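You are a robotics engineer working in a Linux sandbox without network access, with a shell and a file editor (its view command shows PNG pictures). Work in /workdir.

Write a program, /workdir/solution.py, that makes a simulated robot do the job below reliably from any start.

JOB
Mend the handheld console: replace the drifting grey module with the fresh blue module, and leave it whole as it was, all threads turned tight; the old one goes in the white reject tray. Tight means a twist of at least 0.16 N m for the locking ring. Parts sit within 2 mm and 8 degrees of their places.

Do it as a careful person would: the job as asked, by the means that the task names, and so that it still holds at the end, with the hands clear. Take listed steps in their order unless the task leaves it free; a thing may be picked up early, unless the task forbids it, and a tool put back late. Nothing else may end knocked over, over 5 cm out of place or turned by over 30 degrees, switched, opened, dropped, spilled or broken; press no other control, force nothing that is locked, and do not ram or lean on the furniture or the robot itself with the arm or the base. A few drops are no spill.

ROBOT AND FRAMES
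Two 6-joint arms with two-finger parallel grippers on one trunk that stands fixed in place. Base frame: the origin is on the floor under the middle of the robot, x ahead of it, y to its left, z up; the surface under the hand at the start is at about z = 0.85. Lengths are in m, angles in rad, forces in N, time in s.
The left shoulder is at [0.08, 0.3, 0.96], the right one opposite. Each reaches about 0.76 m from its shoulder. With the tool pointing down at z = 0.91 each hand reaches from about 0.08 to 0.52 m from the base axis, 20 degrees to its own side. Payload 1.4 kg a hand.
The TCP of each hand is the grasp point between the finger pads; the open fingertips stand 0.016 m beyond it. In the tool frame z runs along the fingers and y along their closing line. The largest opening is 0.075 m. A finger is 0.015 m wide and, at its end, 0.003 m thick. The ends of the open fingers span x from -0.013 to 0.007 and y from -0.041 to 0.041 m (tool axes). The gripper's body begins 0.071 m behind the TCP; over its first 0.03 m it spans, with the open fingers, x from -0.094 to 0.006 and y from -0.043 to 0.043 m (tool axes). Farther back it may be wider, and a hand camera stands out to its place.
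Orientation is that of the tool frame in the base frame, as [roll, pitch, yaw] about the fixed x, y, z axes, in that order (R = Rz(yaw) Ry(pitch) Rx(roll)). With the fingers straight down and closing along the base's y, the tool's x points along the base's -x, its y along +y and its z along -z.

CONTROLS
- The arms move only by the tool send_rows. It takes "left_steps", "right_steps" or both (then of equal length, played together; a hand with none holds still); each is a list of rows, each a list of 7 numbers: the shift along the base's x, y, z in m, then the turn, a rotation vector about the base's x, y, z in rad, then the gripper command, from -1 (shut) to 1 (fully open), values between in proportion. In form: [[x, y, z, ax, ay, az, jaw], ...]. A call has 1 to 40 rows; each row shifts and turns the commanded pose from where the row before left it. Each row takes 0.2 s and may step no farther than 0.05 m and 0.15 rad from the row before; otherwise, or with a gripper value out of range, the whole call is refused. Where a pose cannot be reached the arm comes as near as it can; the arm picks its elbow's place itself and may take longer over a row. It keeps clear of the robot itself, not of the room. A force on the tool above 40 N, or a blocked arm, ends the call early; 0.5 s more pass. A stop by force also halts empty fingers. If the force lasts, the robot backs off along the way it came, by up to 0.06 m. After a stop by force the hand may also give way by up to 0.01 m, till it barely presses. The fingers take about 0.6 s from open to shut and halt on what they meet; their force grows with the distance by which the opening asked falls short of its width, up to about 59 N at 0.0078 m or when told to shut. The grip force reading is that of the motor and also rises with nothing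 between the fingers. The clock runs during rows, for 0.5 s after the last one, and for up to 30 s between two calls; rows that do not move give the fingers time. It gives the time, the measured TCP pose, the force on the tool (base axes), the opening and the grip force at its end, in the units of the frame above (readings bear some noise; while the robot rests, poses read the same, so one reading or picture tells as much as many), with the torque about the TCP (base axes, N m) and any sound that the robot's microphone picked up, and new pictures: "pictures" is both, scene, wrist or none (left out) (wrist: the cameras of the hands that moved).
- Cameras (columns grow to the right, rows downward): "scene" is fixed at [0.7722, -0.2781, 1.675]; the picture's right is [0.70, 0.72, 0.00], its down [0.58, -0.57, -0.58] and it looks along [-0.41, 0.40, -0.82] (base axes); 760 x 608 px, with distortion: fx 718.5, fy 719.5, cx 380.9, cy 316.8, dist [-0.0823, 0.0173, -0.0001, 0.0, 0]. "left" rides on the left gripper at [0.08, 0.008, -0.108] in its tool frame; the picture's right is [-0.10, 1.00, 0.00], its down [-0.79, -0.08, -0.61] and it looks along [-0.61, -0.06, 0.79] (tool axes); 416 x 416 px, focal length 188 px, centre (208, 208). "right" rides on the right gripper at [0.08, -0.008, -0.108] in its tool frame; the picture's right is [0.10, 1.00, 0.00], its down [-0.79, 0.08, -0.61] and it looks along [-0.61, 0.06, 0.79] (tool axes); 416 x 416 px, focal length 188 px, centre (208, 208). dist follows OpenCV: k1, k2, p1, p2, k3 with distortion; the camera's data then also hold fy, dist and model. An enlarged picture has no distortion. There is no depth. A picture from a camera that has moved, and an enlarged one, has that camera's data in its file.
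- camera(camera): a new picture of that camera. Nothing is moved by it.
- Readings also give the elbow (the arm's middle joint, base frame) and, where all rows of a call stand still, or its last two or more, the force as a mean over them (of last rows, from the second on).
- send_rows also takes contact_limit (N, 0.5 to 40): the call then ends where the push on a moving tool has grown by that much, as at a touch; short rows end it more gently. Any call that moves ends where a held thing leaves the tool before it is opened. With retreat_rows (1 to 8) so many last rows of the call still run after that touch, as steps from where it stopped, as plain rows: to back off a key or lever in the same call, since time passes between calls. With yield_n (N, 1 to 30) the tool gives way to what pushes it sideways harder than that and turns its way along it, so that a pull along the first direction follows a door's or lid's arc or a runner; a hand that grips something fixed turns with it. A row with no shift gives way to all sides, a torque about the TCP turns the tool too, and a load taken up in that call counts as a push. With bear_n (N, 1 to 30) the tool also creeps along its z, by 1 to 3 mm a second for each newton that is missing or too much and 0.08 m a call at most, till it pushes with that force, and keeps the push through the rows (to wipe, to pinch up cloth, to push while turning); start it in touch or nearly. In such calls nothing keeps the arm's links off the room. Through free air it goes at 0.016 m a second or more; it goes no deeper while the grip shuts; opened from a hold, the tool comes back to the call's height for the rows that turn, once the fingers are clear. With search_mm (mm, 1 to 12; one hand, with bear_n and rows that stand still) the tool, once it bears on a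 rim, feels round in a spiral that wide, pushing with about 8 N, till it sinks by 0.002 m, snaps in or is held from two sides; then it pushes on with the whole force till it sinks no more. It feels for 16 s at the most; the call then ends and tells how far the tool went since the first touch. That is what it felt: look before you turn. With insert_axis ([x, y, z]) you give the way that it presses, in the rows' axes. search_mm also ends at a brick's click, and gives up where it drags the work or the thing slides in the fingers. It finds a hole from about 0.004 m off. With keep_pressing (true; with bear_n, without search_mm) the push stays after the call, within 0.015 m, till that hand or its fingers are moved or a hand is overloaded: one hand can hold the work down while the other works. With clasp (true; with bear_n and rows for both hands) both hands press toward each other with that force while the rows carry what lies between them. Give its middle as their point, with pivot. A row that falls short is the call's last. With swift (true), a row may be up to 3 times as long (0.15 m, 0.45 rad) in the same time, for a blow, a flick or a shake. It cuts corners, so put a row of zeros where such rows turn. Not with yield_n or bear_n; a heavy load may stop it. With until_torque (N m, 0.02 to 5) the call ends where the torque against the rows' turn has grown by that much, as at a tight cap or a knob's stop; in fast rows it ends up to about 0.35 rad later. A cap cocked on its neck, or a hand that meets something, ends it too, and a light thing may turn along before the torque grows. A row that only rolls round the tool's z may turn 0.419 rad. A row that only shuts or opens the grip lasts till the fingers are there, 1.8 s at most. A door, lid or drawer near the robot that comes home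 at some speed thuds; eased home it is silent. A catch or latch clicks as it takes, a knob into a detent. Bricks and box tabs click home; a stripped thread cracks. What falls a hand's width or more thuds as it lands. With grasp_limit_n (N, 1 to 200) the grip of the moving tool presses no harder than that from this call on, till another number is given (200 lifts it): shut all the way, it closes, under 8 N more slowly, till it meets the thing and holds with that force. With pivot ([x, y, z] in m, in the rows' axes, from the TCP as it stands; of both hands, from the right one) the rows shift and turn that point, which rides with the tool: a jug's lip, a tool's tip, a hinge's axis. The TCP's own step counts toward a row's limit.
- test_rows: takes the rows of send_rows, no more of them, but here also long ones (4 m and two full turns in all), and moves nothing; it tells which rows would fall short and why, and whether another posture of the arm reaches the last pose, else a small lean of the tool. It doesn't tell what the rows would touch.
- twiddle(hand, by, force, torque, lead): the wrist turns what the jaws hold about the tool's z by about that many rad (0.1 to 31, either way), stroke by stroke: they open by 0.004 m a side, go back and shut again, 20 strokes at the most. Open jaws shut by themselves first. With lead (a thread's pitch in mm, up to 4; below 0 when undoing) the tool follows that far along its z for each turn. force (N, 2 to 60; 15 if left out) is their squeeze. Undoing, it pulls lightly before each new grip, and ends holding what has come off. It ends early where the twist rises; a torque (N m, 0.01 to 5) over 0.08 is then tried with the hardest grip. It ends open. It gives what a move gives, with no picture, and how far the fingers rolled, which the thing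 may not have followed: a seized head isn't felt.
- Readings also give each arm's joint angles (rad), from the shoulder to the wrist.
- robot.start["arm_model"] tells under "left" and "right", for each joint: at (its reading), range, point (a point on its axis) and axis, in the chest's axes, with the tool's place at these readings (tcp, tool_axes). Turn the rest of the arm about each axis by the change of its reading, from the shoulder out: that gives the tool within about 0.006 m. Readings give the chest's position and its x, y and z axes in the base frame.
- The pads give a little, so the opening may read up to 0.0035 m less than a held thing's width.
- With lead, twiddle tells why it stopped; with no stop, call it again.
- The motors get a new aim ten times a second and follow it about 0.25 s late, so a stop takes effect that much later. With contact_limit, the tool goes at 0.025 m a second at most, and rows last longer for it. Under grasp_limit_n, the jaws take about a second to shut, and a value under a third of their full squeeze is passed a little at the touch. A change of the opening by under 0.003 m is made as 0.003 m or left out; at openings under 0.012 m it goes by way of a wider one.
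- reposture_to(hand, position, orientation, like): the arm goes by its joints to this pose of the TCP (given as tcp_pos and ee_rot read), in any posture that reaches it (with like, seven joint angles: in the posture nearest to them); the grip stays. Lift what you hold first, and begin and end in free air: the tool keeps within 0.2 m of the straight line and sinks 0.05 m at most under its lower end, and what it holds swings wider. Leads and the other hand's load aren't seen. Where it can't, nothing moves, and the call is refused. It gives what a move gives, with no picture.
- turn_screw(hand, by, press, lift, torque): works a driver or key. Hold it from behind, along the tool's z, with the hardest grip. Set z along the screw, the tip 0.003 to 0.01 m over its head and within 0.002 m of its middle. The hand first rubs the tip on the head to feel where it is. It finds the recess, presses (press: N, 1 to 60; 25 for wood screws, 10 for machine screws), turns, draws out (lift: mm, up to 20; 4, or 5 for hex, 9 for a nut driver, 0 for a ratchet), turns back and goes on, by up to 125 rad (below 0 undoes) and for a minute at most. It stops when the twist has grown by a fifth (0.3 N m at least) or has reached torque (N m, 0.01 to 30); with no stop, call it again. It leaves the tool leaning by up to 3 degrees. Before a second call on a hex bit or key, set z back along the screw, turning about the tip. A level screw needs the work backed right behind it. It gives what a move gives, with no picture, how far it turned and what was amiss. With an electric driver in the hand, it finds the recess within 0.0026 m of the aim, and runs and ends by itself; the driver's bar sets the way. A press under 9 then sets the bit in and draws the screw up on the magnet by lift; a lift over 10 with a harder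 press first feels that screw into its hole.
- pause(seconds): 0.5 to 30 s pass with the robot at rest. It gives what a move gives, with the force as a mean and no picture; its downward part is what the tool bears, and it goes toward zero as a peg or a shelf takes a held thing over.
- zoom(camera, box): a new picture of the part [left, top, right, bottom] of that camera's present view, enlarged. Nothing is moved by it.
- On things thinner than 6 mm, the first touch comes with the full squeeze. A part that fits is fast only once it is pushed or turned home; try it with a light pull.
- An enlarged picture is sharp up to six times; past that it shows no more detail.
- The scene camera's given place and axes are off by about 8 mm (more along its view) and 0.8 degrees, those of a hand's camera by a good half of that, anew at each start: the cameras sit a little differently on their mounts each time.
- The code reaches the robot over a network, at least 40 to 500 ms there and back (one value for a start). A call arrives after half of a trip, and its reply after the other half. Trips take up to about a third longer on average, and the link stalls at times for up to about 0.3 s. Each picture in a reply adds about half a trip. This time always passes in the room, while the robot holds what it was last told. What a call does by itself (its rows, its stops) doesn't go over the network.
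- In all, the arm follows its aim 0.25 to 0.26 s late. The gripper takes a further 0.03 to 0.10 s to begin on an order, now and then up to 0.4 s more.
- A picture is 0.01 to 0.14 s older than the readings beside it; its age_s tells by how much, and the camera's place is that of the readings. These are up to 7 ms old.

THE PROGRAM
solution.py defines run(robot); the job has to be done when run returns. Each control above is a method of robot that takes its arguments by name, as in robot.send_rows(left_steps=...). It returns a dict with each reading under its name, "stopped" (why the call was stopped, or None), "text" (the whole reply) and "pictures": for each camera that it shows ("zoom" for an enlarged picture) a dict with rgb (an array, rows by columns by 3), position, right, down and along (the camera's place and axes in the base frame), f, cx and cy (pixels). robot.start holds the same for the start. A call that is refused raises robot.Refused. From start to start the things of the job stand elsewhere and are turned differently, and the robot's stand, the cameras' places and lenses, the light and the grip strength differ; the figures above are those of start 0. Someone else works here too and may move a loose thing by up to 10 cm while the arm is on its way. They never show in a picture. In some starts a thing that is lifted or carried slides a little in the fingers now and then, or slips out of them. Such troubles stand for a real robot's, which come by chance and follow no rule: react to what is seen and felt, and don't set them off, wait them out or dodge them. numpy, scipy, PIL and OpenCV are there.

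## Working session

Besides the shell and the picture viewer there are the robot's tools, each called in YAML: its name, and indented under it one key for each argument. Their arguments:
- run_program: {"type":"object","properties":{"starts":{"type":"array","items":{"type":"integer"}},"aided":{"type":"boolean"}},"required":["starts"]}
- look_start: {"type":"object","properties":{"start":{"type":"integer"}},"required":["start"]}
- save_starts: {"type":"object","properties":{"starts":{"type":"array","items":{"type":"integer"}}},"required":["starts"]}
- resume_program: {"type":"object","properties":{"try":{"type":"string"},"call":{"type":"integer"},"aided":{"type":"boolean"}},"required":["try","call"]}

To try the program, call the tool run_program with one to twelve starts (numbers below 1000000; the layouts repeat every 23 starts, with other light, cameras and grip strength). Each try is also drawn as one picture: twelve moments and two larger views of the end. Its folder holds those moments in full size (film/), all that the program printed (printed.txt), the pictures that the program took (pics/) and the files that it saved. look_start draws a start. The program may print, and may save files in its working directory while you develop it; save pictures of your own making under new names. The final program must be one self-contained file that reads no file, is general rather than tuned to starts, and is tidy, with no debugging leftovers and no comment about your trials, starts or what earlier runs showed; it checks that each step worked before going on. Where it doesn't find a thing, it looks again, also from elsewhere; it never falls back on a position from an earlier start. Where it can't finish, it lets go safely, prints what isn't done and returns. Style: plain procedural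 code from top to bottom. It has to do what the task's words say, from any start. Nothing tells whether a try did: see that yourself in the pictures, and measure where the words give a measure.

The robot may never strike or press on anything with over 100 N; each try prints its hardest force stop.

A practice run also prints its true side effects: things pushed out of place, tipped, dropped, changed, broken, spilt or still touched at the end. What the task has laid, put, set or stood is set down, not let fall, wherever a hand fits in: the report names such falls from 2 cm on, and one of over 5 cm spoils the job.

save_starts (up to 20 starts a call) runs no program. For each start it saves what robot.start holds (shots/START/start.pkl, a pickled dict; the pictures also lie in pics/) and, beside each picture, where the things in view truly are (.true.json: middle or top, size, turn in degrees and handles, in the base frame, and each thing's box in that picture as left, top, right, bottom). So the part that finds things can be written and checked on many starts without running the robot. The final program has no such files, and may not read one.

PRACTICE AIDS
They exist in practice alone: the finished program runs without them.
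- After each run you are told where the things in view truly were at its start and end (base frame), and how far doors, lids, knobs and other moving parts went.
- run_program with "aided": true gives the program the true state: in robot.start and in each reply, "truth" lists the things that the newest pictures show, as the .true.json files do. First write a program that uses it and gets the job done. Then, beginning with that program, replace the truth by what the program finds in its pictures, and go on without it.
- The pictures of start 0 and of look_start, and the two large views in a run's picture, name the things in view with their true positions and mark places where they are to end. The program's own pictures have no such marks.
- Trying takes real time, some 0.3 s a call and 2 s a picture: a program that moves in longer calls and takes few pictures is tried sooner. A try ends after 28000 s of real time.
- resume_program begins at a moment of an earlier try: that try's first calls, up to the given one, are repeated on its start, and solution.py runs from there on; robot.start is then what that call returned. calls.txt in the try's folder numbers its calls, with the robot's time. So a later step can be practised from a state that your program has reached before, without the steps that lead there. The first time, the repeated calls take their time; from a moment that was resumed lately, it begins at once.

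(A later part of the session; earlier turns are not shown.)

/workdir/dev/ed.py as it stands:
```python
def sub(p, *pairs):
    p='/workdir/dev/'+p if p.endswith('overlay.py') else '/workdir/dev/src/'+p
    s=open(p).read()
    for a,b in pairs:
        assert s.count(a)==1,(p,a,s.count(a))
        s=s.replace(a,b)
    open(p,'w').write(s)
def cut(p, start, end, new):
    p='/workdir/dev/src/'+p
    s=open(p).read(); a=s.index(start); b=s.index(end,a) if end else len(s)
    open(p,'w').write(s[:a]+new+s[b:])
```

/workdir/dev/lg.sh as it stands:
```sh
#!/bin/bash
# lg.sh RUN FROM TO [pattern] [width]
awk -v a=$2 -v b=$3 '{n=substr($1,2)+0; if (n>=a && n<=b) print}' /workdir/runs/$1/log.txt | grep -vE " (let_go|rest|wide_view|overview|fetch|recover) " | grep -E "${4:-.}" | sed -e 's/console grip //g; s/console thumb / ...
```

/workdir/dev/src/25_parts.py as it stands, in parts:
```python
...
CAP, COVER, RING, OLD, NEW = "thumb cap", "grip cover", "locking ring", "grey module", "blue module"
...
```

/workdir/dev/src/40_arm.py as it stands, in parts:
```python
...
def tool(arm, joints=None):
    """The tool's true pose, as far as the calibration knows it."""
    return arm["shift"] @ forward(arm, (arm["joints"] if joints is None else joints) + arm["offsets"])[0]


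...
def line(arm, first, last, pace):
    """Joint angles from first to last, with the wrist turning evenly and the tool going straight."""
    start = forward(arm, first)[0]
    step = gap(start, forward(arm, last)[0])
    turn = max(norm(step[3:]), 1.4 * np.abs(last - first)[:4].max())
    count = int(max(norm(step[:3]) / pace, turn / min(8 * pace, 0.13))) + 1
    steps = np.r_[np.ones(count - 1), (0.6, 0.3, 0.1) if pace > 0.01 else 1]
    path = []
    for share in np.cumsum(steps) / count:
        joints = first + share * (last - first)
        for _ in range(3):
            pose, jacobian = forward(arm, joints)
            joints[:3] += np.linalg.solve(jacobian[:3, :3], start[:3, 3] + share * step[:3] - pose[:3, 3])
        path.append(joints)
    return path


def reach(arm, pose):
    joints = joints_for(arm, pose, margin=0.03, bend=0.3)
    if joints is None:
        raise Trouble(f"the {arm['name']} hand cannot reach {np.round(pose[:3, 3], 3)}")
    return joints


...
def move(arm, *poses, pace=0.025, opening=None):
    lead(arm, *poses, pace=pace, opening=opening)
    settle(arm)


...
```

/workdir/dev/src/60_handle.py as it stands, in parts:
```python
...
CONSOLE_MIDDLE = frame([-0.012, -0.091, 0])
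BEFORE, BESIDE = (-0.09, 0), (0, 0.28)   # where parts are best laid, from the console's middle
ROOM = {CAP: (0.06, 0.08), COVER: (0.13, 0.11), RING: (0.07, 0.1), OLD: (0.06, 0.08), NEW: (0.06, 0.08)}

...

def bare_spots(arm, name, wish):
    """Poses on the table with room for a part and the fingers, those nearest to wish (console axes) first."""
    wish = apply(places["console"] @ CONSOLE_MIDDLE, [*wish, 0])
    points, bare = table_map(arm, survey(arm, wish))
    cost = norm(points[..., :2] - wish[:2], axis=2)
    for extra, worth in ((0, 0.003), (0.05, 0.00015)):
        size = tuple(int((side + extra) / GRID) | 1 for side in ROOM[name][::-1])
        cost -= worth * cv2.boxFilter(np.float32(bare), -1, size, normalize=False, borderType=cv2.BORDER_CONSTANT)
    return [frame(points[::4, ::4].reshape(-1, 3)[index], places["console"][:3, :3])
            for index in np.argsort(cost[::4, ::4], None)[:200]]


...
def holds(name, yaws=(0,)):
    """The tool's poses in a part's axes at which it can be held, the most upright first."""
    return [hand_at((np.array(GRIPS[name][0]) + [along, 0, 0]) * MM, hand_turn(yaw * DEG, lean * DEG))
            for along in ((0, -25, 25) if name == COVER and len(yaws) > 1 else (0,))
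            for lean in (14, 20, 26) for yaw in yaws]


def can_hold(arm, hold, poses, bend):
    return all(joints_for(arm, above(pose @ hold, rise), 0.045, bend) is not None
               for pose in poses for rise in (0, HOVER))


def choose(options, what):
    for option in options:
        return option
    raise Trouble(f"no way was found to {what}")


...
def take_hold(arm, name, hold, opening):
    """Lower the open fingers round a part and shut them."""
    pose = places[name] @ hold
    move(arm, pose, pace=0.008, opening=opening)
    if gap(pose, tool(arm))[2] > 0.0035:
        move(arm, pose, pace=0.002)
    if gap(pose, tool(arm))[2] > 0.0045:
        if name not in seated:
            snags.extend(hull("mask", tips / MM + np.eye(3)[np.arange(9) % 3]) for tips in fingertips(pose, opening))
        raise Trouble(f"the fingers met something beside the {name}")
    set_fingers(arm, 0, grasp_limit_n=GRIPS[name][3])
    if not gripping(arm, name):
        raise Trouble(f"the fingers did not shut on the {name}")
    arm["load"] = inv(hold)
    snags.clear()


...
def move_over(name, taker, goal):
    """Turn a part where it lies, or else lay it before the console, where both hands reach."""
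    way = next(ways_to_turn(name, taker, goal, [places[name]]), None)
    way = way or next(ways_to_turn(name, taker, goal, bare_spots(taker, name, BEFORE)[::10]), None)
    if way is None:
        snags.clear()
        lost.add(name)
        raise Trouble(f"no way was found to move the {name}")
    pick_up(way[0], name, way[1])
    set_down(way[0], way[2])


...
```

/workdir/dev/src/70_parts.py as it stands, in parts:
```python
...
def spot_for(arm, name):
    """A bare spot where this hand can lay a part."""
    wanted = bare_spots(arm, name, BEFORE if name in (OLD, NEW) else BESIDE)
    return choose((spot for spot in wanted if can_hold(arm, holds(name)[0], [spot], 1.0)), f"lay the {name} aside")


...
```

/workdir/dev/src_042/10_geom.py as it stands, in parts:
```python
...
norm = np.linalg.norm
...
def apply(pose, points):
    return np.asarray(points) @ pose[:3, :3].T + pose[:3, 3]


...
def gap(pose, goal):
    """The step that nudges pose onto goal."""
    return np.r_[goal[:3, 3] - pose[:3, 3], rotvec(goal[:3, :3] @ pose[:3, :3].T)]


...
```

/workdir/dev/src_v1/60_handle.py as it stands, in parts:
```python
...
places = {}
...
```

run_program:
  starts: [4,2,5]
  aided: true

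```text
start 4: the program ran to its end; ended at 659 s after 375 calls; force stops 0; side effects: none; picture: runs/043_start4/film.png
truly, at the start (base frame, m): fresh blue module middle [0.559, 0.213, 0.861], turned 93.0 degrees; console grip cover middle [0.47, 0.211, 0.874], turned -90.0 degrees; console thumb cap middle [0.482, 0.211, 0.887], turned -90.0 degrees; white reject tray top [0.46, -0.085, 0.854], turned -90.0 degrees; spares tray middle [0.46, 0.325, 0.853], turned -90.0 degrees; handheld console middle [0.47, 0.12, 0.873], turned -90.0 degrees; white reject tray middle [0.46, -0.085, 0.853], turned -90.0 degrees; sponge middle [0.65, 0.27, 0.866]; rubber stamp middle [0.665, 0.435, 0.889], turned -90.0 degrees; board brush middle [0.645, -0.1, 0.867], turned -10.0 degrees; repair ticket middle [0.637, 0.55, 0.85], turned -90.0 degrees; new joystick module middle [0.746, 0.26, 0.863], turned -90.0 degrees; new joystick module middle [0.746, 0.222, 0.863], turned -90.0 degrees; flux-stained main board middle [0.663, 0.05, 0.854], turned -90.0 degrees; new joystick module middle [0.746, 0.184, 0.863], turned -90.0 degrees; scrap tray middle [0.77, 0.35, 0.867], turned -90.0 degrees
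truly, at the end (base frame, m): fresh blue module middle [0.481, 0.213, 0.875], turned -90.0 degrees; locking ring middle [0.481, 0.214, 0.872], turned -38.0 degrees; console grip cover middle [0.469, 0.214, 0.874], turned -90.0 degrees; console thumb cap middle [0.481, 0.214, 0.887], turned -99.0 degrees; drifting grey module middle [0.461, -0.086, 0.865], turned -90.0 degrees; white reject tray top [0.46, -0.085, 0.854], turned -90.0 degrees; spares tray middle [0.46, 0.325, 0.853], turned -90.0 degrees; handheld console middle [0.47, 0.122, 0.873], turned -90.0 degrees; white reject tray middle [0.46, -0.085, 0.853], turned -90.0 degrees; sponge middle [0.65, 0.27, 0.866]; rubber stamp middle [0.665, 0.435, 0.889], turned -90.0 degrees; board brush middle [0.645, -0.1, 0.867], turned -10.0 degrees; repair ticket middle [0.637, 0.55, 0.85], turned -90.0 degrees; new joystick module middle [0.746, 0.26, 0.863], turned -90.0 degrees; new joystick module middle [0.746, 0.222, 0.863], turned -90.0 degrees; flux-stained main board middle [0.663, 0.05, 0.854], turned -90.0 degrees
truly, parts that move: tweezers leg turns from 0 (shut) to 4 (open) degrees: -0 at the start, -0 to -0 on the way, -0 at the end
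clock 659 calls 375 cpu 28 ['the fingers did not shut on the grey module@146', 'the fingers did not shut on the grey module@156', 'the fingers did not shut on the grey module@166', 'the grey module was not where it had been@173']

start 2: the program ran to its end; ended at 606 s after 326 calls; force stops 0; side effects: none; picture: runs/043_start2/film.png
truly, at the start (base frame, m): fresh blue module middle [0.445, 0.32, 0.861], turned 119.0 degrees; console grip cover middle [0.47, 0.111, 0.874], turned -90.0 degrees; console thumb cap middle [0.482, 0.111, 0.887], turned -90.0 degrees; white reject tray top [0.46, -0.185, 0.854], turned -90.0 degrees; spares tray middle [0.46, 0.225, 0.853], turned -90.0 degrees; white reject tray middle [0.46, -0.185, 0.853], turned -90.0 degrees; board brush middle [0.645, -0.2, 0.867], turned -10.0 degrees; rubber stamp middle [0.665, 0.335, 0.889], turned -90.0 degrees; sponge middle [0.65, 0.17, 0.866]; repair ticket middle [0.637, 0.45, 0.85], turned -90.0 degrees; handheld console middle [0.47, 0.02, 0.873], turned -90.0 degrees; flux-stained main board middle [0.663, -0.05, 0.854], turned -90.0 degrees; ink pad middle [0.75, 0.445, 0.858], turned -90.0 degrees; scrap tray middle [0.77, 0.25, 0.867], turned -90.0 degrees; board tray middle [0.705, -0.05, 0.856], turned -90.0 degrees; parts tray middle [0.77, 0.12, 0.861], turned -90.0 degrees
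truly, at the end (base frame, m): fresh blue module middle [0.48, 0.11, 0.875], turned -89.0 degrees; locking ring middle [0.48, 0.111, 0.872], turned -118.0 degrees; console grip cover middle [0.468, 0.111, 0.874], turned -89.0 degrees; console thumb cap middle [0.48, 0.111, 0.887], turned -92.0 degrees; drifting grey module middle [0.463, -0.185, 0.865], turned -89.0 degrees; white reject tray top [0.46, -0.185, 0.854], turned -90.0 degrees; spares tray middle [0.46, 0.225, 0.853], turned -90.0 degrees; white reject tray middle [0.46, -0.185, 0.853], turned -90.0 degrees; board brush middle [0.645, -0.2, 0.867], turned -10.0 degrees; rubber stamp middle [0.665, 0.335, 0.889], turned -90.0 degrees; repair ticket middle [0.637, 0.45, 0.85], turned -90.0 degrees; sponge middle [0.65, 0.17, 0.866]; handheld console middle [0.469, 0.02, 0.873], turned -89.0 degrees; flux-stained main board middle [0.663, -0.05, 0.854], turned -90.0 degrees; ink pad middle [0.75, 0.445, 0.858], turned -90.0 degrees; scrap tray middle [0.77, 0.25, 0.867], turned -90.0 degrees
clock 606 calls 326 cpu 27 []

start 5: the program ran to its end; ended at 576 s after 325 calls; force stops 0; side effects: none; picture: runs/043_start5/film.png
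truly, at the start (base frame, m): fresh blue module middle [0.453, 0.316, 0.861], turned -101.0 degrees; console grip cover middle [0.42, 0.111, 0.874], turned -90.0 degrees; console thumb cap middle [0.432, 0.111, 0.887], turned -90.0 degrees; white reject tray top [0.41, -0.185, 0.854], turned -90.0 degrees; spares tray middle [0.41, 0.225, 0.853], turned -90.0 degrees; white reject tray middle [0.41, -0.185, 0.853], turned -90.0 degrees; rubber stamp middle [0.615, 0.335, 0.889], turned -90.0 degrees; board brush middle [0.595, -0.2, 0.867], turned -10.0 degrees; sponge middle [0.6, 0.17, 0.866]; handheld console middle [0.42, 0.02, 0.873], turned -90.0 degrees; flux-stained main board middle [0.613, -0.05, 0.854], turned -90.0 degrees; board tray middle [0.655, -0.05, 0.856], turned -90.0 degrees; new joystick module middle [0.696, 0.084, 0.863], turned -90.0 degrees; parts tray middle [0.72, 0.12, 0.861], turned -90.0 degrees; new thumb cap middle [0.742, 0.16, 0.861], turned -90.0 degrees; new thumb cap middle [0.742, 0.122, 0.861], turned -90.0 degrees
truly, at the end (base frame, m): fresh blue module middle [0.428, 0.111, 0.875], turned -88.0 degrees; locking ring middle [0.428, 0.112, 0.872], turned -40.0 degrees; console grip cover middle [0.416, 0.112, 0.874], turned -89.0 degrees; console thumb cap middle [0.428, 0.112, 0.887], turned -100.0 degrees; drifting grey module middle [0.41, -0.187, 0.865], turned -90.0 degrees; white reject tray top [0.41, -0.185, 0.854], turned -90.0 degrees; spares tray middle [0.41, 0.225, 0.853], turned -90.0 degrees; white reject tray middle [0.41, -0.185, 0.853], turned -90.0 degrees; rubber stamp middle [0.615, 0.335, 0.889], turned -90.0 degrees; board brush middle [0.595, -0.2, 0.867], turned -10.0 degrees; repair ticket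 middle [0.587, 0.45, 0.85], turned -90.0 degrees; sponge middle [0.6, 0.17, 0.866]; handheld console middle [0.418, 0.02, 0.873], turned -89.0 degrees; ink pad middle [0.7, 0.445, 0.858], turned -90.0 degrees; scrap tray middle [0.72, 0.25, 0.867], turned -90.0 degrees; flux-stained main board middle [0.613, -0.05, 0.854], turned -90.0 degrees
clock 576 calls 325 cpu 24 []
```

```bash
cd /workdir; dev/lg.sh 043_start4 128 192 . 210 | grep -v "^\S* \S* *\(rec\|fit\)#" | head -70; grep -E "^(14[3-7]|15[4-7]) " runs/043_start4/forces.txt | cut -c1-170
```

```text
[128 245] take_hold l pads [473.6 211.3 878.1] w 17.7 F 0.4
[129 247] >> None heard: pop
[129 247] pull True l pads [472.9 211.3 901.6] w 17.7 F -0.9
[131 251] move r pads [462.9 94.1 902.1] w 0.0 F 1.1 err (2.7 0.7 5.3 | 0.5 -0.4 -0.1)
[132 256] travel r pads [ 357.8 -319. 964.6] w 0.0 F -0.9 err (-2.2 0.9 4.6 | 0.0 -0.1 0.3)
[133 260] carry l pads [370.1 116.3 876.3] w 17.7 F -0.2 part (370.0 116.3 861.3 | 0.2 0.2 -0.5) err (-0.1 0.8 -0.7 | 0.2 0.2 -0.1)
[134 260] see_in_hand True l pads [370.1 116.3 876.3] w 17.7 F -0.2 part (369.8 116.9 862.6 | 0.0 -0.7 -0.8) hold (0.5 -0.6 13.6 | 0.2 -13.1 0.3) | blue module [559, 213, 861] y93.0 t0; grey module [382, 119, 8
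[138 265] locate grey module True (369.7 116.0 851.0 | 0.0 0.0 -0.3) | blue module [559, 213, 861] y93.0 t0; grey module [381, 118, 861] y-90.0 t0
[138 265] set_down (370.1 115.5 850.0 | 0.0 0.0 -0.4)
[138 265] ==== STEP 5 put the grey module in the reject tray | blue module [559, 213, 861] y93.0 t0; cover [475, 509, 860] y-90.0 t0; cap [470, 437, 859] y-90.0 t0; console [471, 122, 873] y-90.0 t0; locking ri
[139 269] travel l pads [358.4 320.1 962.3] w 39.8 F -1.1 err (-1.7 0.1 2.3 | -0.1 -0.3 0.2)
[140 273] travel r pads [446.2 -94.3 987.5] w 74.9 F -1.3 err (-0.3 -0.8 2.5 | 0.3 -0.1 -0.0)
[141 273] wide_view
[141 273] tray_in [ 0.4487 -0.0887 0.855 ] white reject tray [460, -85, 853] y-90.0 t0
[141 273] find_tray [] None
[142 277] travel r pads [369.4 116.4 910.3] w 74.9 F -2.9 err (-0.3 0.4 4.4 | 0.2 -0.0 -0.0)
[143 277] locate grey module True (370.7 121.5 852.3 | 0.0 0.0 0.1) | blue module [559, 213, 861] y93.0 t0; grey module [381, 118, 861] y-90.0 t0
[145 280] move r pads [368.4 119. 861.9] w 40.0 F -1.6 err (-2.2 -2.4 -5.4 | -0.9 0.6 0.2)
[146 281] !! TROUBLE in take_hold : the fingers did not shut on the grey module | blue module [559, 213, 861] y93.0 t0(old); cover [475, 509, 860] y-90.0 t0(old); cap [470, 437, 859] y-90.0 t0(old); console [47
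[150 291] travel r pads [ 429.3 -100.4 998.6] w 74.6 F 3.1 err (6.3 3.0 13.4 | 1.4 -1.7 -0.1)
[151 291] wide_view
[151 291] tray_in [ 0.4435 -0.0916 0.855 ] white reject tray [460, -85, 853] y-90.0 t0
[151 291] find_tray [] None
[152 296] travel r pads [367.6 119.6 907.7] w 74.6 F -1.5 err (-3.0 -1.9 0.5 | 0.1 0.6 -0.0)
[153 296] locate grey module True (372.4 123.3 852.9 | 0.0 0.0 0.9) | blue module [559, 213, 861] y93.0 t0; grey module [382, 119, 861] y-89.0 t0
[155 299] move r pads [370. 122.4 861.8] w 39.8 F 1.3 err (-2.3 -0.9 -6.0 | -0.4 0.5 0.0)
[156 300] !! TROUBLE in take_hold : the fingers did not shut on the grey module | blue module [559, 213, 861] y93.0 t0(old); cover [475, 509, 860] y-90.0 t0(old); cap [470, 437, 859] y-90.0 t0(old); console [47
[160 310] travel r pads [ 418.4 -104.9 984.3] w 74.6 F 2.4 err (0.9 1.6 -0.7 | 0.2 -0.3 0.0)
[161 310] wide_view
[161 310] tray_in [ 0.4483 -0.0891 0.855 ] white reject tray [460, -85, 853] y-90.0 t0
[161 310] find_tray [] None
[162 314] travel r pads [371.6 121.5 903.3] w 74.6 F 0.2 err (-0.8 -1.7 -4.6 | -0.2 0.3 -0.1)
[163 314] locate grey module True (371.6 122.5 852.2 | 0.0 0.0 0.7) | blue module [559, 213, 861] y93.0 t0; grey module [383, 121, 861] y-89.0 t0
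[165 317] move r pads [369.8 119.8 862.7] w 39.8 F -0.8 err (-1.7 -2.6 -4.5 | -0.6 0.7 -0.0)
[166 318] !! TROUBLE in take_hold : the fingers did not shut on the grey module | blue module [559, 213, 861] y93.0 t0(old); cover [475, 509, 860] y-90.0 t0(old); cap [470, 437, 859] y-90.0 t0(old); console [47
[170 326] travel r pads [ 421.4 -104.8 985.1] w 74.6 F -1.6 err (-0.8 -0.8 0.1 | 0.1 0.2 0.1)
[171 326] wide_view
[171 326] tray_in [ 0.448 -0.0895 0.855 ] white reject tray [460, -85, 853] y-90.0 t0
[171 326] find_tray [] None
[172 330] travel r pads [371.7 123.1 907.5] w 74.6 F 0.4 err (0.1 0.6 0.3 | -0.2 -0.2 0.2)
[173 330] locate grey module False (371.6 122.5 852.2 | 0.0 0.0 0.7) | blue module [559, 213, 861] y93.0 t0; grey module [375, 37, 861] y-88.0 t0
[177 337] travel r pads [ 421.4 -105.6 983.9] w 74.6 F -2.4 err (-0.6 -1.2 -1.1 | 0.1 0.3 0.0)
[178 337] wide_view
[178 337] tray_in [ 0.4482 -0.0895 0.855 ] white reject tray [460, -85, 853] y-90.0 t0
[178 337] find_tray [] None
[179 340] travel r pads [ 361.2 -319.6 961.5] w 74.6 F 0.3 err (1.1 0.4 1.4 | -0.0 -0.3 -0.0)
[180 343] travel l pads [346.3 139. 984.4] w 74.9 F 0.3 err (0.4 0.8 -0.6 | 0.3 0.3 0.1)
[181 343] wide_view
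[181 343] hints blue module [[0.541, 0.203, 0.856]]
[181 343] hints grey module [[0.585, 0.288, 0.856], [0.368, 0.028, 0.856], [0.306, -0.093, 0.856], [0.296, -0.07, 0.856], [0.307, 0.269, 0.856]]
[182 343] locate grey module True (364.5 34.6 851.3 | 0.0 0.0 1.3) | blue module [559, 213, 861] y93.0 t0; grey module [375, 37, 861] y-88.0 t0
[182 343] search ['grey module'] None
[183 347] travel l pads [358.8 318.9 958.2] w 74.9 F -1.5 err (-1.2 -1.0 -1.7 | -0.1 0.2 -0.4)
[184 352] travel r pads [364.4 33.6 905.7] w 74.6 F -0.9 err (-0.1 -1.0 -0.6 | -0.2 0.1 0.0)
[185 352] locate grey module True (363.2 35.8 850.6 | 0.0 0.0 1.4) | blue module [559, 213, 861] y93.0 t0; grey module [375, 37, 861] y-88.0 t0
[187 355] move r pads [362.6 34.9 866.1] w 39.5 F -1.4 err (-0.5 -0.8 0.5 | -0.2 0.0 -0.1)
[188 357] take_hold r pads [363.7 36.4 866. ] w 17.7 F 2.1
[189 358] move r pads [362.1 37.3 877.4] w 17.7 F 0.1 err (-1.6 0.9 -3.6 | -0.1 -0.0 0.2)
[190 358] see_in_hand True r pads [362.1 37.3 877.4] w 17.7 F 0.1 part (360.3 38.0 862.1 | 0.1 -0.7 1.8) hold (2.0 -0.7 15.4 | -0.0 -13.7 -0.3) | blue module [559, 213, 861] y93.0 t0; grey module [374, 38, 872]
[191 362] carry r pads [450.5 -89.1 882.2] w 17.7 F 0.0 part (448.6 -88.3 866.8 | 0.3 -0.2 -0.0) err (0.4 1.2 0.8 | 0.3 -0.2 -0.0)
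[192 362] see_in_hand True r pads [450.5 -89.1 882.2] w 17.7 F 0.0 part (448.6 -88.4 866.7 | 0.0 -0.2 -0.3) hold (1.9 -0.7 15.5 | 0.3 -13.7 -0.0) | blue module [559, 213, 861] y93.0 t0; grey module [462, -85, 8
144 278.3 r 2 l F[-1.1, -0.1, -0.2] T[0.01, 0.0, 0.03] w39.8 g0 r F[2.9, 3.2, 1.8] T[-0.06, 0.01, 0.0] w40.0 g0
145 280.3 r 7 l F[-1.1, -0.1, -0.7] T[0.06, 0.01, 0.0] w39.8 g0 r F[-3.5, -3.6, -1.6] T[-0.04, 0.0, 0.06] w40.0 g0
146 281.4 r 2 l F[-0.9, -0.4, -0.7] T[0.01, 0.0, -0.01] w39.8 g0 r F[0.9, 1.5, -0.9] T[-0.02, 0.03, -0.01] w22.6 g55
147 282.6 l 2 l F[0.2, 0.2, 1.0] T[0.01, 0.02, -0.03] w54.9 g0 r F[0.7, 0.9, 0.8] T[0.0, 0.03, 0.01] w22.6 g55
154 296.9 r 2 l F[0.3, 0.6, 1.1] T[-0.02, 0.0, -0.02] w54.9 g0 r F[1.8, 2.6, 1.5] T[0.01, 0.04, -0.01] w39.8 g0
155 298.8 r 6 l F[-0.1, -0.2, 0.0] T[0.0, 0.01, -0.01] w54.9 g0 r F[4.6, 8.3, 1.3] T[-0.02, 0.05, 0.0] w39.8 g0
156 299.9 r 2 l F[-0.9, -0.2, 0.9] T[-0.01, -0.01, -0.02] w54.9 g0 r F[0.2, 1.0, -0.5] T[-0.01, 0.0, 0.0] w22.6 g55
157 301.1 l 2 l F[-1.4, 0.0, 0.5] T[-0.03, 0.01, 0.02] w69.7 g0 r F[0.6, 0.5, 0.1] T[-0.02, 0.01, 0.0] w22.6 g56
```

```bash
cd /workdir; cat > /tmp/e.py <<'E'
import sys; sys.path.insert(0,'/workdir/dev')
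from ed import *
sub('60_handle.py',('''    if gap(pose, tool(arm))[2] > 0.0035:
        move(arm, pose, pace=0.002)
''','''    for _ in range(3):
        if norm(gap(pose, tool(arm))[:3]) > 0.003 and arm["push"] < 4.5:
            move(arm, pose, pace=0.002)
'''),
('''BEFORE, BESIDE = (-0.09, 0), (0, 0.28)   # where parts are best laid, from the console's middle
''',''),
('''def bare_spots(arm, name, wish):
    """Poses on the table with room for a part and the fingers, those nearest to wish (console axes) first."""
    wish = apply(places["console"] @ CONSOLE_MIDDLE, [*wish, 0])
''','''def bare_spots(arm, name):
    """Poses on the table with room for a part and the fingers, the best first. Modules go before the console, midway
    between the arms, and the other parts beside it."""
    centre = places["console"] @ CONSOLE_MIDDLE
    wish = apply(centre, [-0.09, 0, 0]) * [1, 0, 1] if name in (OLD, NEW) else apply(centre, [0, 0.28, 0])
'''),
('bare_spots(taker, name, BEFORE)[::10]','bare_spots(taker, name)[::10]'),
('or else lay it before the console, where both hands reach.','or else lay it on a bare spot.'))
sub('70_parts.py',('''    wanted = bare_spots(arm, name, BEFORE if name in (OLD, NEW) else BESIDE)
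    return choose((spot for spot in wanted if can_hold(arm, holds(name)[0], [spot], 1.0)), f"lay the {name} aside")
''','''    return choose((spot for spot in bare_spots(arm, name) if can_hold(arm, holds(name)[0], [spot], 1.0)),
                  f"lay the {name} aside")
'''))
E
python3 /tmp/e.py; dev/build.sh dev/full.py
```

```text
1554 solution.py
```

run_program:
  starts: [6,7,8,10,11,12]
  aided: true

```text
start 6: the program ran to its end; ended at 630 s after 312 calls; force stops 0; side effects: none; picture: runs/044_start6/film.png
truly, at the start (base frame, m): fresh blue module middle [0.373, 0.086, 0.861], turned -174.0 degrees; console grip cover middle [0.47, 0.111, 0.874], turned -90.0 degrees; console thumb cap middle [0.482, 0.111, 0.887], turned -90.0 degrees; white reject tray top [0.46, -0.185, 0.854], turned -90.0 degrees; spares tray middle [0.46, 0.225, 0.853], turned -90.0 degrees; white reject tray middle [0.46, -0.185, 0.853], turned -90.0 degrees; board brush middle [0.645, -0.2, 0.867], turned -10.0 degrees; rubber stamp middle [0.665, 0.335, 0.889], turned -90.0 degrees; repair ticket middle [0.637, 0.45, 0.85], turned -90.0 degrees; sponge middle [0.65, 0.17, 0.866]; handheld console middle [0.47, 0.02, 0.873], turned -90.0 degrees; flux-stained main board middle [0.663, -0.05, 0.854], turned -90.0 degrees; ink pad middle [0.75, 0.445, 0.858], turned -90.0 degrees; scrap tray middle [0.77, 0.25, 0.867], turned -90.0 degrees; new joystick module middle [0.746, 0.16, 0.863], turned -90.0 degrees; new joystick module middle [0.746, 0.122, 0.863], turned -90.0 degrees
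truly, at the end (base frame, m): fresh blue module middle [0.479, 0.111, 0.875], turned -89.0 degrees; locking ring middle [0.479, 0.112, 0.872], turned -120.0 degrees; console grip cover middle [0.467, 0.112, 0.874], turned -89.0 degrees; console thumb cap middle [0.479, 0.112, 0.887], turned -99.0 degrees; drifting grey module middle [0.461, -0.177, 0.865], turned -86.0 degrees; white reject tray top [0.46, -0.185, 0.854], turned -90.0 degrees; spares tray middle [0.46, 0.225, 0.853], turned -90.0 degrees; white reject tray middle [0.46, -0.185, 0.853], turned -90.0 degrees; board brush middle [0.645, -0.2, 0.867], turned -10.0 degrees; rubber stamp middle [0.665, 0.335, 0.889], turned -90.0 degrees; repair ticket middle [0.637, 0.45, 0.85], turned -90.0 degrees; sponge middle [0.65, 0.17, 0.866]; handheld console middle [0.468, 0.021, 0.873], turned -89.0 degrees; flux-stained main board middle [0.663, -0.05, 0.854], turned -90.0 degrees; ink pad middle [0.75, 0.445, 0.858], turned -90.0 degrees; scrap tray middle [0.77, 0.25, 0.867], turned -90.0 degrees
clock 630 calls 312 cpu 24 []

start 7: the program ran to its end; ended at 690 s after 326 calls; force stops 0; side effects: none; picture: runs/044_start7/film.png
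truly, at the start (base frame, m): fresh blue module middle [0.461, 0.326, 0.861], turned -71.0 degrees; console grip cover middle [0.47, 0.111, 0.874], turned -90.0 degrees; console thumb cap middle [0.482, 0.111, 0.887], turned -90.0 degrees; white reject tray top [0.46, -0.185, 0.854], turned -90.0 degrees; spares tray middle [0.46, 0.225, 0.853], turned -90.0 degrees; white reject tray middle [0.46, -0.185, 0.853], turned -90.0 degrees; board brush middle [0.645, -0.2, 0.867], turned -10.0 degrees; rubber stamp middle [0.665, 0.335, 0.889], turned -90.0 degrees; sponge middle [0.65, 0.17, 0.866]; handheld console middle [0.47, 0.02, 0.873], turned -90.0 degrees; flux-stained main board middle [0.663, -0.05, 0.854], turned -90.0 degrees; new joystick module middle [0.746, 0.16, 0.863], turned -90.0 degrees; scrap tray middle [0.77, 0.25, 0.867], turned -90.0 degrees; worn joystick module middle [0.773, 0.233, 0.863], turned -50.0 degrees; new joystick module middle [0.746, 0.122, 0.863], turned -90.0 degrees; board tray middle [0.705, -0.05, 0.856], turned -90.0 degrees
truly, at the end (base frame, m): fresh blue module middle [0.478, 0.111, 0.875], turned -89.0 degrees; locking ring middle [0.478, 0.112, 0.872], turned -41.0 degrees; console grip cover middle [0.466, 0.112, 0.874], turned -89.0 degrees; console thumb cap middle [0.478, 0.112, 0.887], turned -96.0 degrees; drifting grey module middle [0.462, -0.185, 0.865], turned -89.0 degrees; white reject tray top [0.46, -0.185, 0.854], turned -90.0 degrees; spares tray middle [0.46, 0.225, 0.853], turned -90.0 degrees; white reject tray middle [0.46, -0.185, 0.853], turned -90.0 degrees; rubber stamp middle [0.665, 0.335, 0.889], turned -90.0 degrees; board brush middle [0.645, -0.2, 0.867], turned -10.0 degrees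; repair ticket middle [0.637, 0.45, 0.85], turned -90.0 degrees; sponge middle [0.65, 0.17, 0.866]; handheld console middle [0.468, 0.02, 0.873], turned -89.0 degrees; ink pad middle [0.75, 0.445, 0.858], turned -90.0 degrees; flux-stained main board middle [0.663, -0.05, 0.854], turned -90.0 degrees; scrap tray middle [0.77, 0.25, 0.867], turned -90.0 degrees
clock 690 calls 326 cpu 24 []

start 8: the program ran to its end; ended at 261 s after 137 calls; force stops 0; side effects: none; picture: runs/044_start8/film.png
truly, at the start (base frame, m): fresh blue module middle [0.509, 0.207, 0.861], turned -55.0 degrees; console grip cover middle [0.42, 0.211, 0.874], turned -90.0 degrees; console thumb cap middle [0.432, 0.211, 0.887], turned -90.0 degrees; white reject tray top [0.41, -0.085, 0.854], turned -90.0 degrees; spares tray middle [0.41, 0.325, 0.853], turned -90.0 degrees; handheld console middle [0.42, 0.12, 0.873], turned -90.0 degrees; sponge middle [0.6, 0.27, 0.866]; white reject tray middle [0.41, -0.085, 0.853], turned -90.0 degrees; rubber stamp middle [0.615, 0.435, 0.889], turned -90.0 degrees; board brush middle [0.595, -0.1, 0.867], turned -10.0 degrees; new joystick module middle [0.696, 0.26, 0.863], turned -90.0 degrees; new joystick module middle [0.696, 0.222, 0.863], turned -90.0 degrees; repair ticket middle [0.587, 0.55, 0.85], turned -90.0 degrees; new joystick module middle [0.696, 0.184, 0.863], turned -90.0 degrees; flux-stained main board middle [0.613, 0.05, 0.854], turned -90.0 degrees; scrap tray middle [0.72, 0.35, 0.867], turned -90.0 degrees
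truly, at the end (base frame, m): fresh blue module middle [0.509, 0.207, 0.861], turned -55.0 degrees; locking ring middle [0.493, 0.42, 0.858], turned 52.0 degrees; console grip cover middle [0.449, 0.506, 0.86], turned -90.0 degrees; console thumb cap middle [0.422, 0.437, 0.859], turned -90.0 degrees; drifting grey module middle [0.432, 0.21, 0.875], turned -90.0 degrees; white reject tray top [0.41, -0.085, 0.854], turned -90.0 degrees; spares tray middle [0.41, 0.325, 0.853], turned -90.0 degrees; handheld console middle [0.42, 0.12, 0.873], turned -90.0 degrees; white reject tray middle [0.41, -0.085, 0.853], turned -90.0 degrees; sponge middle [0.6, 0.27, 0.866]; rubber stamp middle [0.615, 0.435, 0.889], turned -90.0 degrees; board brush middle [0.595, -0.1, 0.867], turned -10.0 degrees; repair ticket middle [0.587, 0.55, 0.85], turned -90.0 degrees; new joystick module middle [0.696, 0.26, 0.863], turned -90.0 degrees; new joystick module middle [0.696, 0.222, 0.863], turned -90.0 degrees; scrap tray middle [0.72, 0.35, 0.867], turned -90.0 degrees
truly, parts that move: tweezers leg turns from 0 (shut) to 4 (open) degrees: -0 at the start, -0 to -0 on the way, -0 at the end
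Stopped because a pose was out of the right hand's reach. Not done: take off the grey module; put the grey module in the reject tray; put on the blue module; put on the locking ring; tighten the locking ring; put on the grip cover; put on the thumb cap
clock 261 calls 137 cpu 19 ["a pose was out of the right hand's reach@120", "a pose was out of the right hand's reach@123", "a pose was out of the right hand's reach@126", "a pose was out of the right hand's reach@129", "a pose was out of the right hand's reach@132", "a pose was out of the right hand's reach@135"]

start 10: the program ran to its end; ended at 280 s after 153 calls; force stops 0; side effects: none; picture: runs/044_start10/film.png
truly, at the start (base frame, m): fresh blue module middle [0.448, 0.319, 0.865], turned -92.0 degrees; console grip cover middle [0.47, 0.161, 0.874], turned -90.0 degrees; console thumb cap middle [0.482, 0.161, 0.887], turned -90.0 degrees; white reject tray top [0.46, -0.135, 0.854], turned -90.0 degrees; spares tray middle [0.465, 0.291, 0.853], turned -129.0 degrees; white reject tray middle [0.46, -0.135, 0.853], turned -90.0 degrees; handheld console middle [0.47, 0.07, 0.873], turned -90.0 degrees; sponge middle [0.65, 0.22, 0.866]; rubber stamp middle [0.665, 0.385, 0.889], turned -90.0 degrees; board brush middle [0.645, -0.15, 0.867], turned -10.0 degrees; repair ticket middle [0.637, 0.5, 0.85], turned -90.0 degrees; scrap tray middle [0.77, 0.3, 0.867], turned -90.0 degrees; ink pad middle [0.75, 0.495, 0.858], turned -90.0 degrees; parts tray middle [0.77, 0.17, 0.861], turned -90.0 degrees; flux-stained main board middle [0.663, 0.0, 0.854], turned -90.0 degrees; flux brush middle [0.818, -0.25, 0.855], turned -88.0 degrees
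truly, at the end (base frame, m): fresh blue module middle [0.448, 0.319, 0.865], turned -92.0 degrees; locking ring middle [0.421, 0.418, 0.858], turned 52.0 degrees; console grip cover middle [0.527, 0.426, 0.86], turned -90.0 degrees; console thumb cap middle [0.464, 0.422, 0.858], turned 172.0 degrees; drifting grey module middle [0.482, 0.16, 0.875], turned -90.0 degrees; white reject tray top [0.46, -0.135, 0.854], turned -90.0 degrees; spares tray middle [0.465, 0.291, 0.853], turned -129.0 degrees; white reject tray middle [0.46, -0.135, 0.853], turned -90.0 degrees; handheld console middle [0.47, 0.07, 0.873], turned -90.0 degrees; sponge middle [0.65, 0.22, 0.866]; rubber stamp middle [0.665, 0.385, 0.889], turned -90.0 degrees; board brush middle [0.645, -0.15, 0.867], turned -10.0 degrees; scrap tray middle [0.77, 0.3, 0.867], turned -90.0 degrees; flux-stained main board middle [0.663, 0.0, 0.854], turned -90.0 degrees; parts tray middle [0.77, 0.17, 0.861], turned -90.0 degrees
Stopped because a pose was out of the right hand's reach. Not done: take off the grey module; put the grey module in the reject tray; put on the blue module; put on the locking ring; tighten the locking ring; put on the grip cover; put on the thumb cap
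clock 280 calls 153 cpu 19 ['something was in the way of the grip cover@58', 'something was in the way of the grip cover@62', 'something was in the way of the grip cover@66', 'something was in the way of the grip cover@70', "a pose was out of the right hand's reach@136", "a pose was out of the right hand's reach@139", "a pose was out of the right hand's reach@142", "a pose was out of the right hand's reach@145", "a pose was out of the right hand's reach@148", "a pose was out of the right hand's reach@151"]

start 11: the program ran to its end; ended at 298 s after 137 calls; force stops 0; side effects: none; picture: runs/044_start11/film.png
truly, at the start (base frame, m): fresh blue module middle [0.367, 0.061, 0.861], turned 83.0 degrees; console grip cover middle [0.47, 0.211, 0.874], turned -90.0 degrees; console thumb cap middle [0.482, 0.211, 0.887], turned -90.0 degrees; white reject tray top [0.46, -0.085, 0.854], turned -90.0 degrees; spares tray middle [0.46, 0.325, 0.853], turned -90.0 degrees; handheld console middle [0.47, 0.12, 0.873], turned -90.0 degrees; white reject tray middle [0.46, -0.085, 0.853], turned -90.0 degrees; sponge middle [0.65, 0.27, 0.866]; rubber stamp middle [0.665, 0.435, 0.889], turned -90.0 degrees; board brush middle [0.645, -0.1, 0.867], turned -10.0 degrees; repair ticket middle [0.637, 0.55, 0.85], turned -90.0 degrees; flux-stained main board middle [0.663, 0.05, 0.854], turned -90.0 degrees; parts tray middle [0.77, 0.22, 0.861], turned -90.0 degrees; tweezers middle [0.691, -0.568, 0.853], turned -90.0 degrees; board tray middle [0.705, 0.05, 0.856], turned -90.0 degrees; tweezers leg middle [0.696, -0.57, 0.853], turned to -0.0 degrees (shut 0.0, open 4.0)
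truly, at the end (base frame, m): fresh blue module middle [0.367, 0.061, 0.861], turned 83.0 degrees; locking ring middle [0.523, 0.417, 0.858], turned -36.0 degrees; console grip cover middle [0.48, 0.504, 0.86], turned -90.0 degrees; console thumb cap middle [0.468, 0.437, 0.859], turned -89.0 degrees; drifting grey module middle [0.482, 0.207, 0.875], turned -90.0 degrees; white reject tray top [0.46, -0.085, 0.854], turned -90.0 degrees; spares tray middle [0.46, 0.325, 0.853], turned -90.0 degrees; handheld console middle [0.47, 0.117, 0.873], turned -90.0 degrees; white reject tray middle [0.46, -0.085, 0.853], turned -90.0 degrees; sponge middle [0.65, 0.27, 0.866]; board brush middle [0.645, -0.1, 0.867], turned -10.0 degrees; flux-stained main board middle [0.663, 0.05, 0.854], turned -90.0 degrees; scrap tray middle [0.77, 0.35, 0.867], turned -90.0 degrees; tweezers middle [0.691, -0.568, 0.853], turned -90.0 degrees; tweezers leg middle [0.696, -0.57, 0.853], turned to -0.0 degrees (shut 0.0, open 4.0); parts tray middle [0.77, 0.22, 0.861], turned -90.0 degrees
truly, parts that move: tweezers leg turns from 0 (shut) to 4 (open) degrees: -0 at the start, -0 to -0 on the way, -0 at the end
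Stopped because a pose was out of the right hand's reach. Not done: take off the grey module; put the grey module in the reject tray; put on the blue module; put on the locking ring; tighten the locking ring; put on the grip cover; put on the thumb cap
clock 298 calls 137 cpu 19 ['stopped in row 8 (right hand): the arm was blocked (hand on something outside); the commanded pose is now the measured one@37', "a pose was out of the right hand's reach@120", "a pose was out of the right hand's reach@123", "a pose was out of the right hand's reach@126", "a pose was out of the right hand's reach@129", "a pose was out of the right hand's reach@132", "a pose was out of the right hand's reach@135"]

start 12: the program ran to its end; ended at 712 s after 314 calls; force stops 0; side effects: none; picture: runs/044_start12/film.png
truly, at the start (base frame, m): fresh blue module middle [0.379, 0.081, 0.861], turned -171.0 degrees; console grip cover middle [0.47, 0.061, 0.874], turned -90.0 degrees; console thumb cap middle [0.482, 0.061, 0.887], turned -90.0 degrees; white reject tray top [0.46, -0.235, 0.854], turned -90.0 degrees; white reject tray middle [0.46, -0.235, 0.853], turned -90.0 degrees; spares tray middle [0.46, 0.175, 0.853], turned -90.0 degrees; board brush middle [0.645, -0.25, 0.867], turned -10.0 degrees; handheld console middle [0.47, -0.03, 0.873], turned -90.0 degrees; rubber stamp middle [0.665, 0.285, 0.889], turned -90.0 degrees; sponge middle [0.65, 0.12, 0.866]; flux-stained main board middle [0.663, -0.1, 0.854], turned -90.0 degrees; board tray middle [0.705, -0.1, 0.856], turned -90.0 degrees; scrap tray middle [0.77, 0.2, 0.867], turned -90.0 degrees; unsoldered main board middle [0.751, -0.1, 0.854], turned -90.0 degrees; new thumb cap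 middle [0.792, 0.11, 0.861], turned -90.0 degrees; parts tray middle [0.77, 0.07, 0.861], turned -90.0 degrees
truly, at the end (base frame, m): fresh blue module middle [0.482, 0.061, 0.875], turned -90.0 degrees; locking ring middle [0.482, 0.062, 0.872], turned -122.0 degrees; console grip cover middle [0.47, 0.062, 0.874], turned -91.0 degrees; console thumb cap middle [0.482, 0.062, 0.887], turned -100.0 degrees; drifting grey module middle [0.46, -0.235, 0.865], turned -89.0 degrees; white reject tray top [0.46, -0.235, 0.854], turned -90.0 degrees; white reject tray middle [0.46, -0.235, 0.853], turned -90.0 degrees; spares tray middle [0.46, 0.175, 0.853], turned -90.0 degrees; handheld console middle [0.469, -0.029, 0.873], turned -91.0 degrees; board brush middle [0.645, -0.25, 0.867], turned -10.0 degrees; repair ticket middle [0.637, 0.4, 0.85], turned -90.0 degrees; rubber stamp middle [0.665, 0.285, 0.889], turned -90.0 degrees; sponge middle [0.65, 0.12, 0.866]; flux-stained main board middle [0.663, -0.1, 0.854], turned -90.0 degrees; ink pad middle [0.75, 0.395, 0.858], turned -90.0 degrees; board tray middle [0.705, -0.1, 0.856], turned -90.0 degrees
clock 711 calls 314 cpu 24 []
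```

```bash
cd /workdir; dev/lg.sh 044_start8 113 124 . 330 | grep -v "^\S* \S* *\(rec\|fit\)#"; echo; dev/lg.sh 044_start10 28 76 . 230 | grep -v "^\S* \S* *\(rec\|fit\)#" | grep -E "spot_for|TROUB|carry|locate|see_in|set_down|calib"; dev/lg.sh 044_start10 76 134 "spot_for|locate|set_down" 200;  dev/lg.sh 044_start11 20 45 "calib|hold_con|TROUB" 200
```

```text
[114 217] locate locking ring True (478.7 422.8 851.8 | 0.0 0.0 2.1) | locking ring [493, 420, 858] y52.0 t0
[114 217] set_down (477.0 422.6 850.0 | 0.0 0.0 -0.0)
[114 217] ==== STEP 4 take off the grey module | blue module [509, 207, 861] y-55.0 t0; cover [449, 506, 860] y-90.0 t0; cap [422, 437, 859] y-90.0 t0; console [420, 120, 873] y-90.0 t0; locking ring [493, 420, 858] y52.0 t0; grey module [432, 210, 875] y-90.0 t0
[116 221] move r pads [406.2 97.5 892.1] w 0.0 F 0.9 err (0.7 1.1 -1.7 | 0.0 -0.0 -0.2)
[117 226] travel r pads [ 361. -319.6 960.9] w 0.0 F 0.1 err (1.0 0.3 0.9 | 0.1 -0.3 0.3)
[118 232] travel l pads [300.6 23.5 985.9] w 75.0 F 0.1 err (2.6 -0.0 0.9 | -0.3 -0.3 0.2)
[119 232] wide_view
[119 232] spot_for (316.5 -1.6 850.0 | 0.0 0.0 -0.0)
[120 236] >> None right hand out of reach, approached as far as the arm can: row 14 (row 14: the arm would meet the other arm; short by 0.009 m and 0.017 rad)
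[120 236] !! TROUBLE in travel : a pose was out of the right hand's reach | blue module [509, 207, 861] y-55.0 t0(old); cover [449, 506, 860] y-90.0 t0(old); cap [422, 437, 859] y-90.0 t0(old); console [420, 120, 873] y-90.0 t0(old); locking ring [493, 420, 858] y52.0 t0(old); grey module [432, 210, 875] y-90.0 t0(old)
[123 239] >> None right hand out of reach, approached as far as the arm can: row 1 (row 1: the arm would meet the other arm; short by 0.029 m and 0.052 rad)
[123 239] !! TROUBLE in travel : a pose was out of the right hand's reach | blue module [509, 207, 861] y-55.0 t0(old); cover [449, 506, 860] y-90.0 t0(old); cap [422, 437, 859] y-90.0 t0(old); console [420, 120, 873] y-90.0 t0(old); locking ring [493, 420, 858] y52.0 t0(old); grey module [432, 210, 875] y-90.0 t0(old)

[30 58] calibrate right (470.2 -28.3 864.0 | 0.0 0.0 -0.5) offs [-0. -0.001 0.017 0.054 0.052 0.01 ] mount (-2.4 -1.2 6.0 | 0.3 0.2 0.0)
[32 61] spot_for (456.6 414.8 850.0 | 0.0 0.0 0.6)
[43 87] carry l pads [455.2 413.9 876.9] w 19.0 F -1.1 part (455.1 413.9 861.4 | -0.2 0.4 0.5) err (-1.5 -0.9 -0.6 | -0.2 0.4 -0.1)
[44 87] see_in_hand True l pads [455.2 413.9 876.9] w 19.0 F -1.1 part (454.1 413.9 863.5 | -0.2 -1.3 0.7) hold (1.4 -0.0 13.4 | -0.0 -12.3 -0.2) | cap [467, 410, 870] y-90.0 t1; used thumb cap [828, -10, 859] y-90.0 t0(old)
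[48 92] locate thumb cap True (457.7 415.7 852.9 | 0.0 0.0 0.8) | cap [471, 412, 859] y-90.0 t0; used thumb cap [828, -10, 859] y-90.0 t0(old)
[48 92] set_down (456.6 414.8 850.0 | 0.0 0.0 0.6)
[50 95] spot_for (521.4 430.9 850.0 | 0.0 0.0 0.4)
[56 110] carry l pads [509.2 431.2 878.7] w 52.9 F -0.2 part (521.2 431.3 864.7 | 0.1 0.1 0.3) err (-0.2 0.4 2.7 | 0.1 0.1 -0.1)
[57 110] see_in_hand True l pads [509.2 431.2 878.7] w 52.9 F -0.2 part (521.5 431.1 864.7 | 0.1 0.4 0.5) hold (-12.4 0.3 13.9 | -0.0 -14.3 -0.2) | cover [521, 426, 875] y-90.0 t1
[58 112] !! TROUBLE in set_down : something was in the way of the grip cover | blue module [448, 319, 865] y-92.0 t0(old); cover [521, 426, 875] y-90.0 t1(old); cap [471, 412, 858] y-90.0 t1(old); console [470, 70, 873] y-90.0 t0(
[60 114] carry l pads [509.5 430.6 880. ] w 52.9 F -1.1 part (522.1 430.4 866.2 | 0.3 -0.5 0.3) err (0.7 -0.5 4.2 | 0.3 -0.5 -0.1)
[61 114] see_in_hand True l pads [509.5 430.6 880. ] w 52.9 F -1.1 part (521.6 430.4 865.9 | 0.3 1.0 0.3) hold (-12.3 0.3 13.9 | -0.1 -15.9 -0.2) | cover [521, 426, 876] y-90.0 t1
[62 117] !! TROUBLE in set_down : something was in the way of the grip cover | blue module [448, 319, 865] y-92.0 t0(old); cover [521, 426, 876] y-90.0 t1(old); cap [471, 412, 859] y-90.0 t0(old); console [470, 70, 873] y-90.0 t0(
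[64 119] carry l pads [508.8 432.3 880.6] w 52.9 F 1.0 part (521.2 432.2 866.8 | 0.1 -0.4 0.4) err (-0.1 1.3 4.8 | 0.1 -0.4 -0.0)
[65 119] see_in_hand True l pads [508.8 432.3 880.6] w 52.9 F 1.0 part (520.9 432.1 866.6 | 0.0 0.6 0.4) hold (-12.3 0.3 13.8 | 0.1 -16.9 -0.2) | cover [520, 428, 877] y-90.0 t1
[66 121] !! TROUBLE in set_down : something was in the way of the grip cover | blue module [448, 319, 865] y-92.0 t0(old); cover [520, 428, 877] y-90.0 t1(old); cap [471, 412, 859] y-90.0 t0(old); console [470, 70, 873] y-90.0 t0(
[68 124] carry l pads [509.7 432.2 878.7] w 52.9 F 1.3 part (522.1 432.1 864.9 | 0.2 -0.3 0.5) err (0.7 1.2 2.9 | 0.2 -0.3 0.1)
[69 124] see_in_hand True l pads [509.7 432.2 878.7] w 52.9 F 1.3 part (521.4 432.0 864.5 | 0.1 2.1 0.6) hold (-12.1 0.3 13.8 | 0.2 -19.3 -0.2) | cover [521, 428, 875] y-90.0 t2
[70 126] !! TROUBLE in set_down : something was in the way of the grip cover | blue module [448, 319, 865] y-92.0 t0(old); cover [521, 428, 875] y-90.0 t2(old); cap [471, 412, 859] y-90.0 t1(old); console [470, 70, 873] y-90.0 t0(
[72 129] carry l pads [511.8 431.2 879. ] w 52.9 F 1.5 part (524.2 431.0 865.4 | 0.3 -0.9 0.3) err (2.8 0.1 3.4 | 0.3 -0.9 -0.2)
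[73 129] see_in_hand True l pads [511.8 431.2 879. ] w 52.9 F 1.5 part (523.8 431.0 865.2 | 0.2 0.4 0.3) hold (-12.1 0.3 13.7 | 0.4 -20.6 -0.3) | cover [523, 428, 876] y-90.0 t1
[77 134] locate grip cover True (528.1 432.0 850.5 | 0.0 0.0 0.5) | cover [527, 426, 860] y-90.0 t0
[77 134] set_down (521.4 430.9 850.0 | 0.0 0.0 0.4)
[79 137] spot_for (408.8 422.4 850.0 | 0.0 0.0 0.5)
[130 236] locate locking ring True (408.9 423.1 851.5 | 0.0 0.0 2.1) | locking ring [421, 418, 858] y52.0 t0
[130 236] set_down (408.8 422.4 850.0 | 0.0 0.0 0.5)
[30 69] calibrate right (478.8 41.0 864.0 | 0.0 0.0 1.4) offs [-0. 0.007 0.004 -0.008 -0.053 0.031] mount (-8.1 0.3 4.1 | 0.1 0.1 0.0)
[37 86] !! TROUBLE in hold_console : stopped in row 8 (right hand): the arm was blocked (hand on something outside); the commanded pose is now the measured one | blue module [367, 61, 861] y83.0 t0(ol
[45 101] hold_console r pads [455.1 84.9 866.1] w 0.0 F 21.8
```

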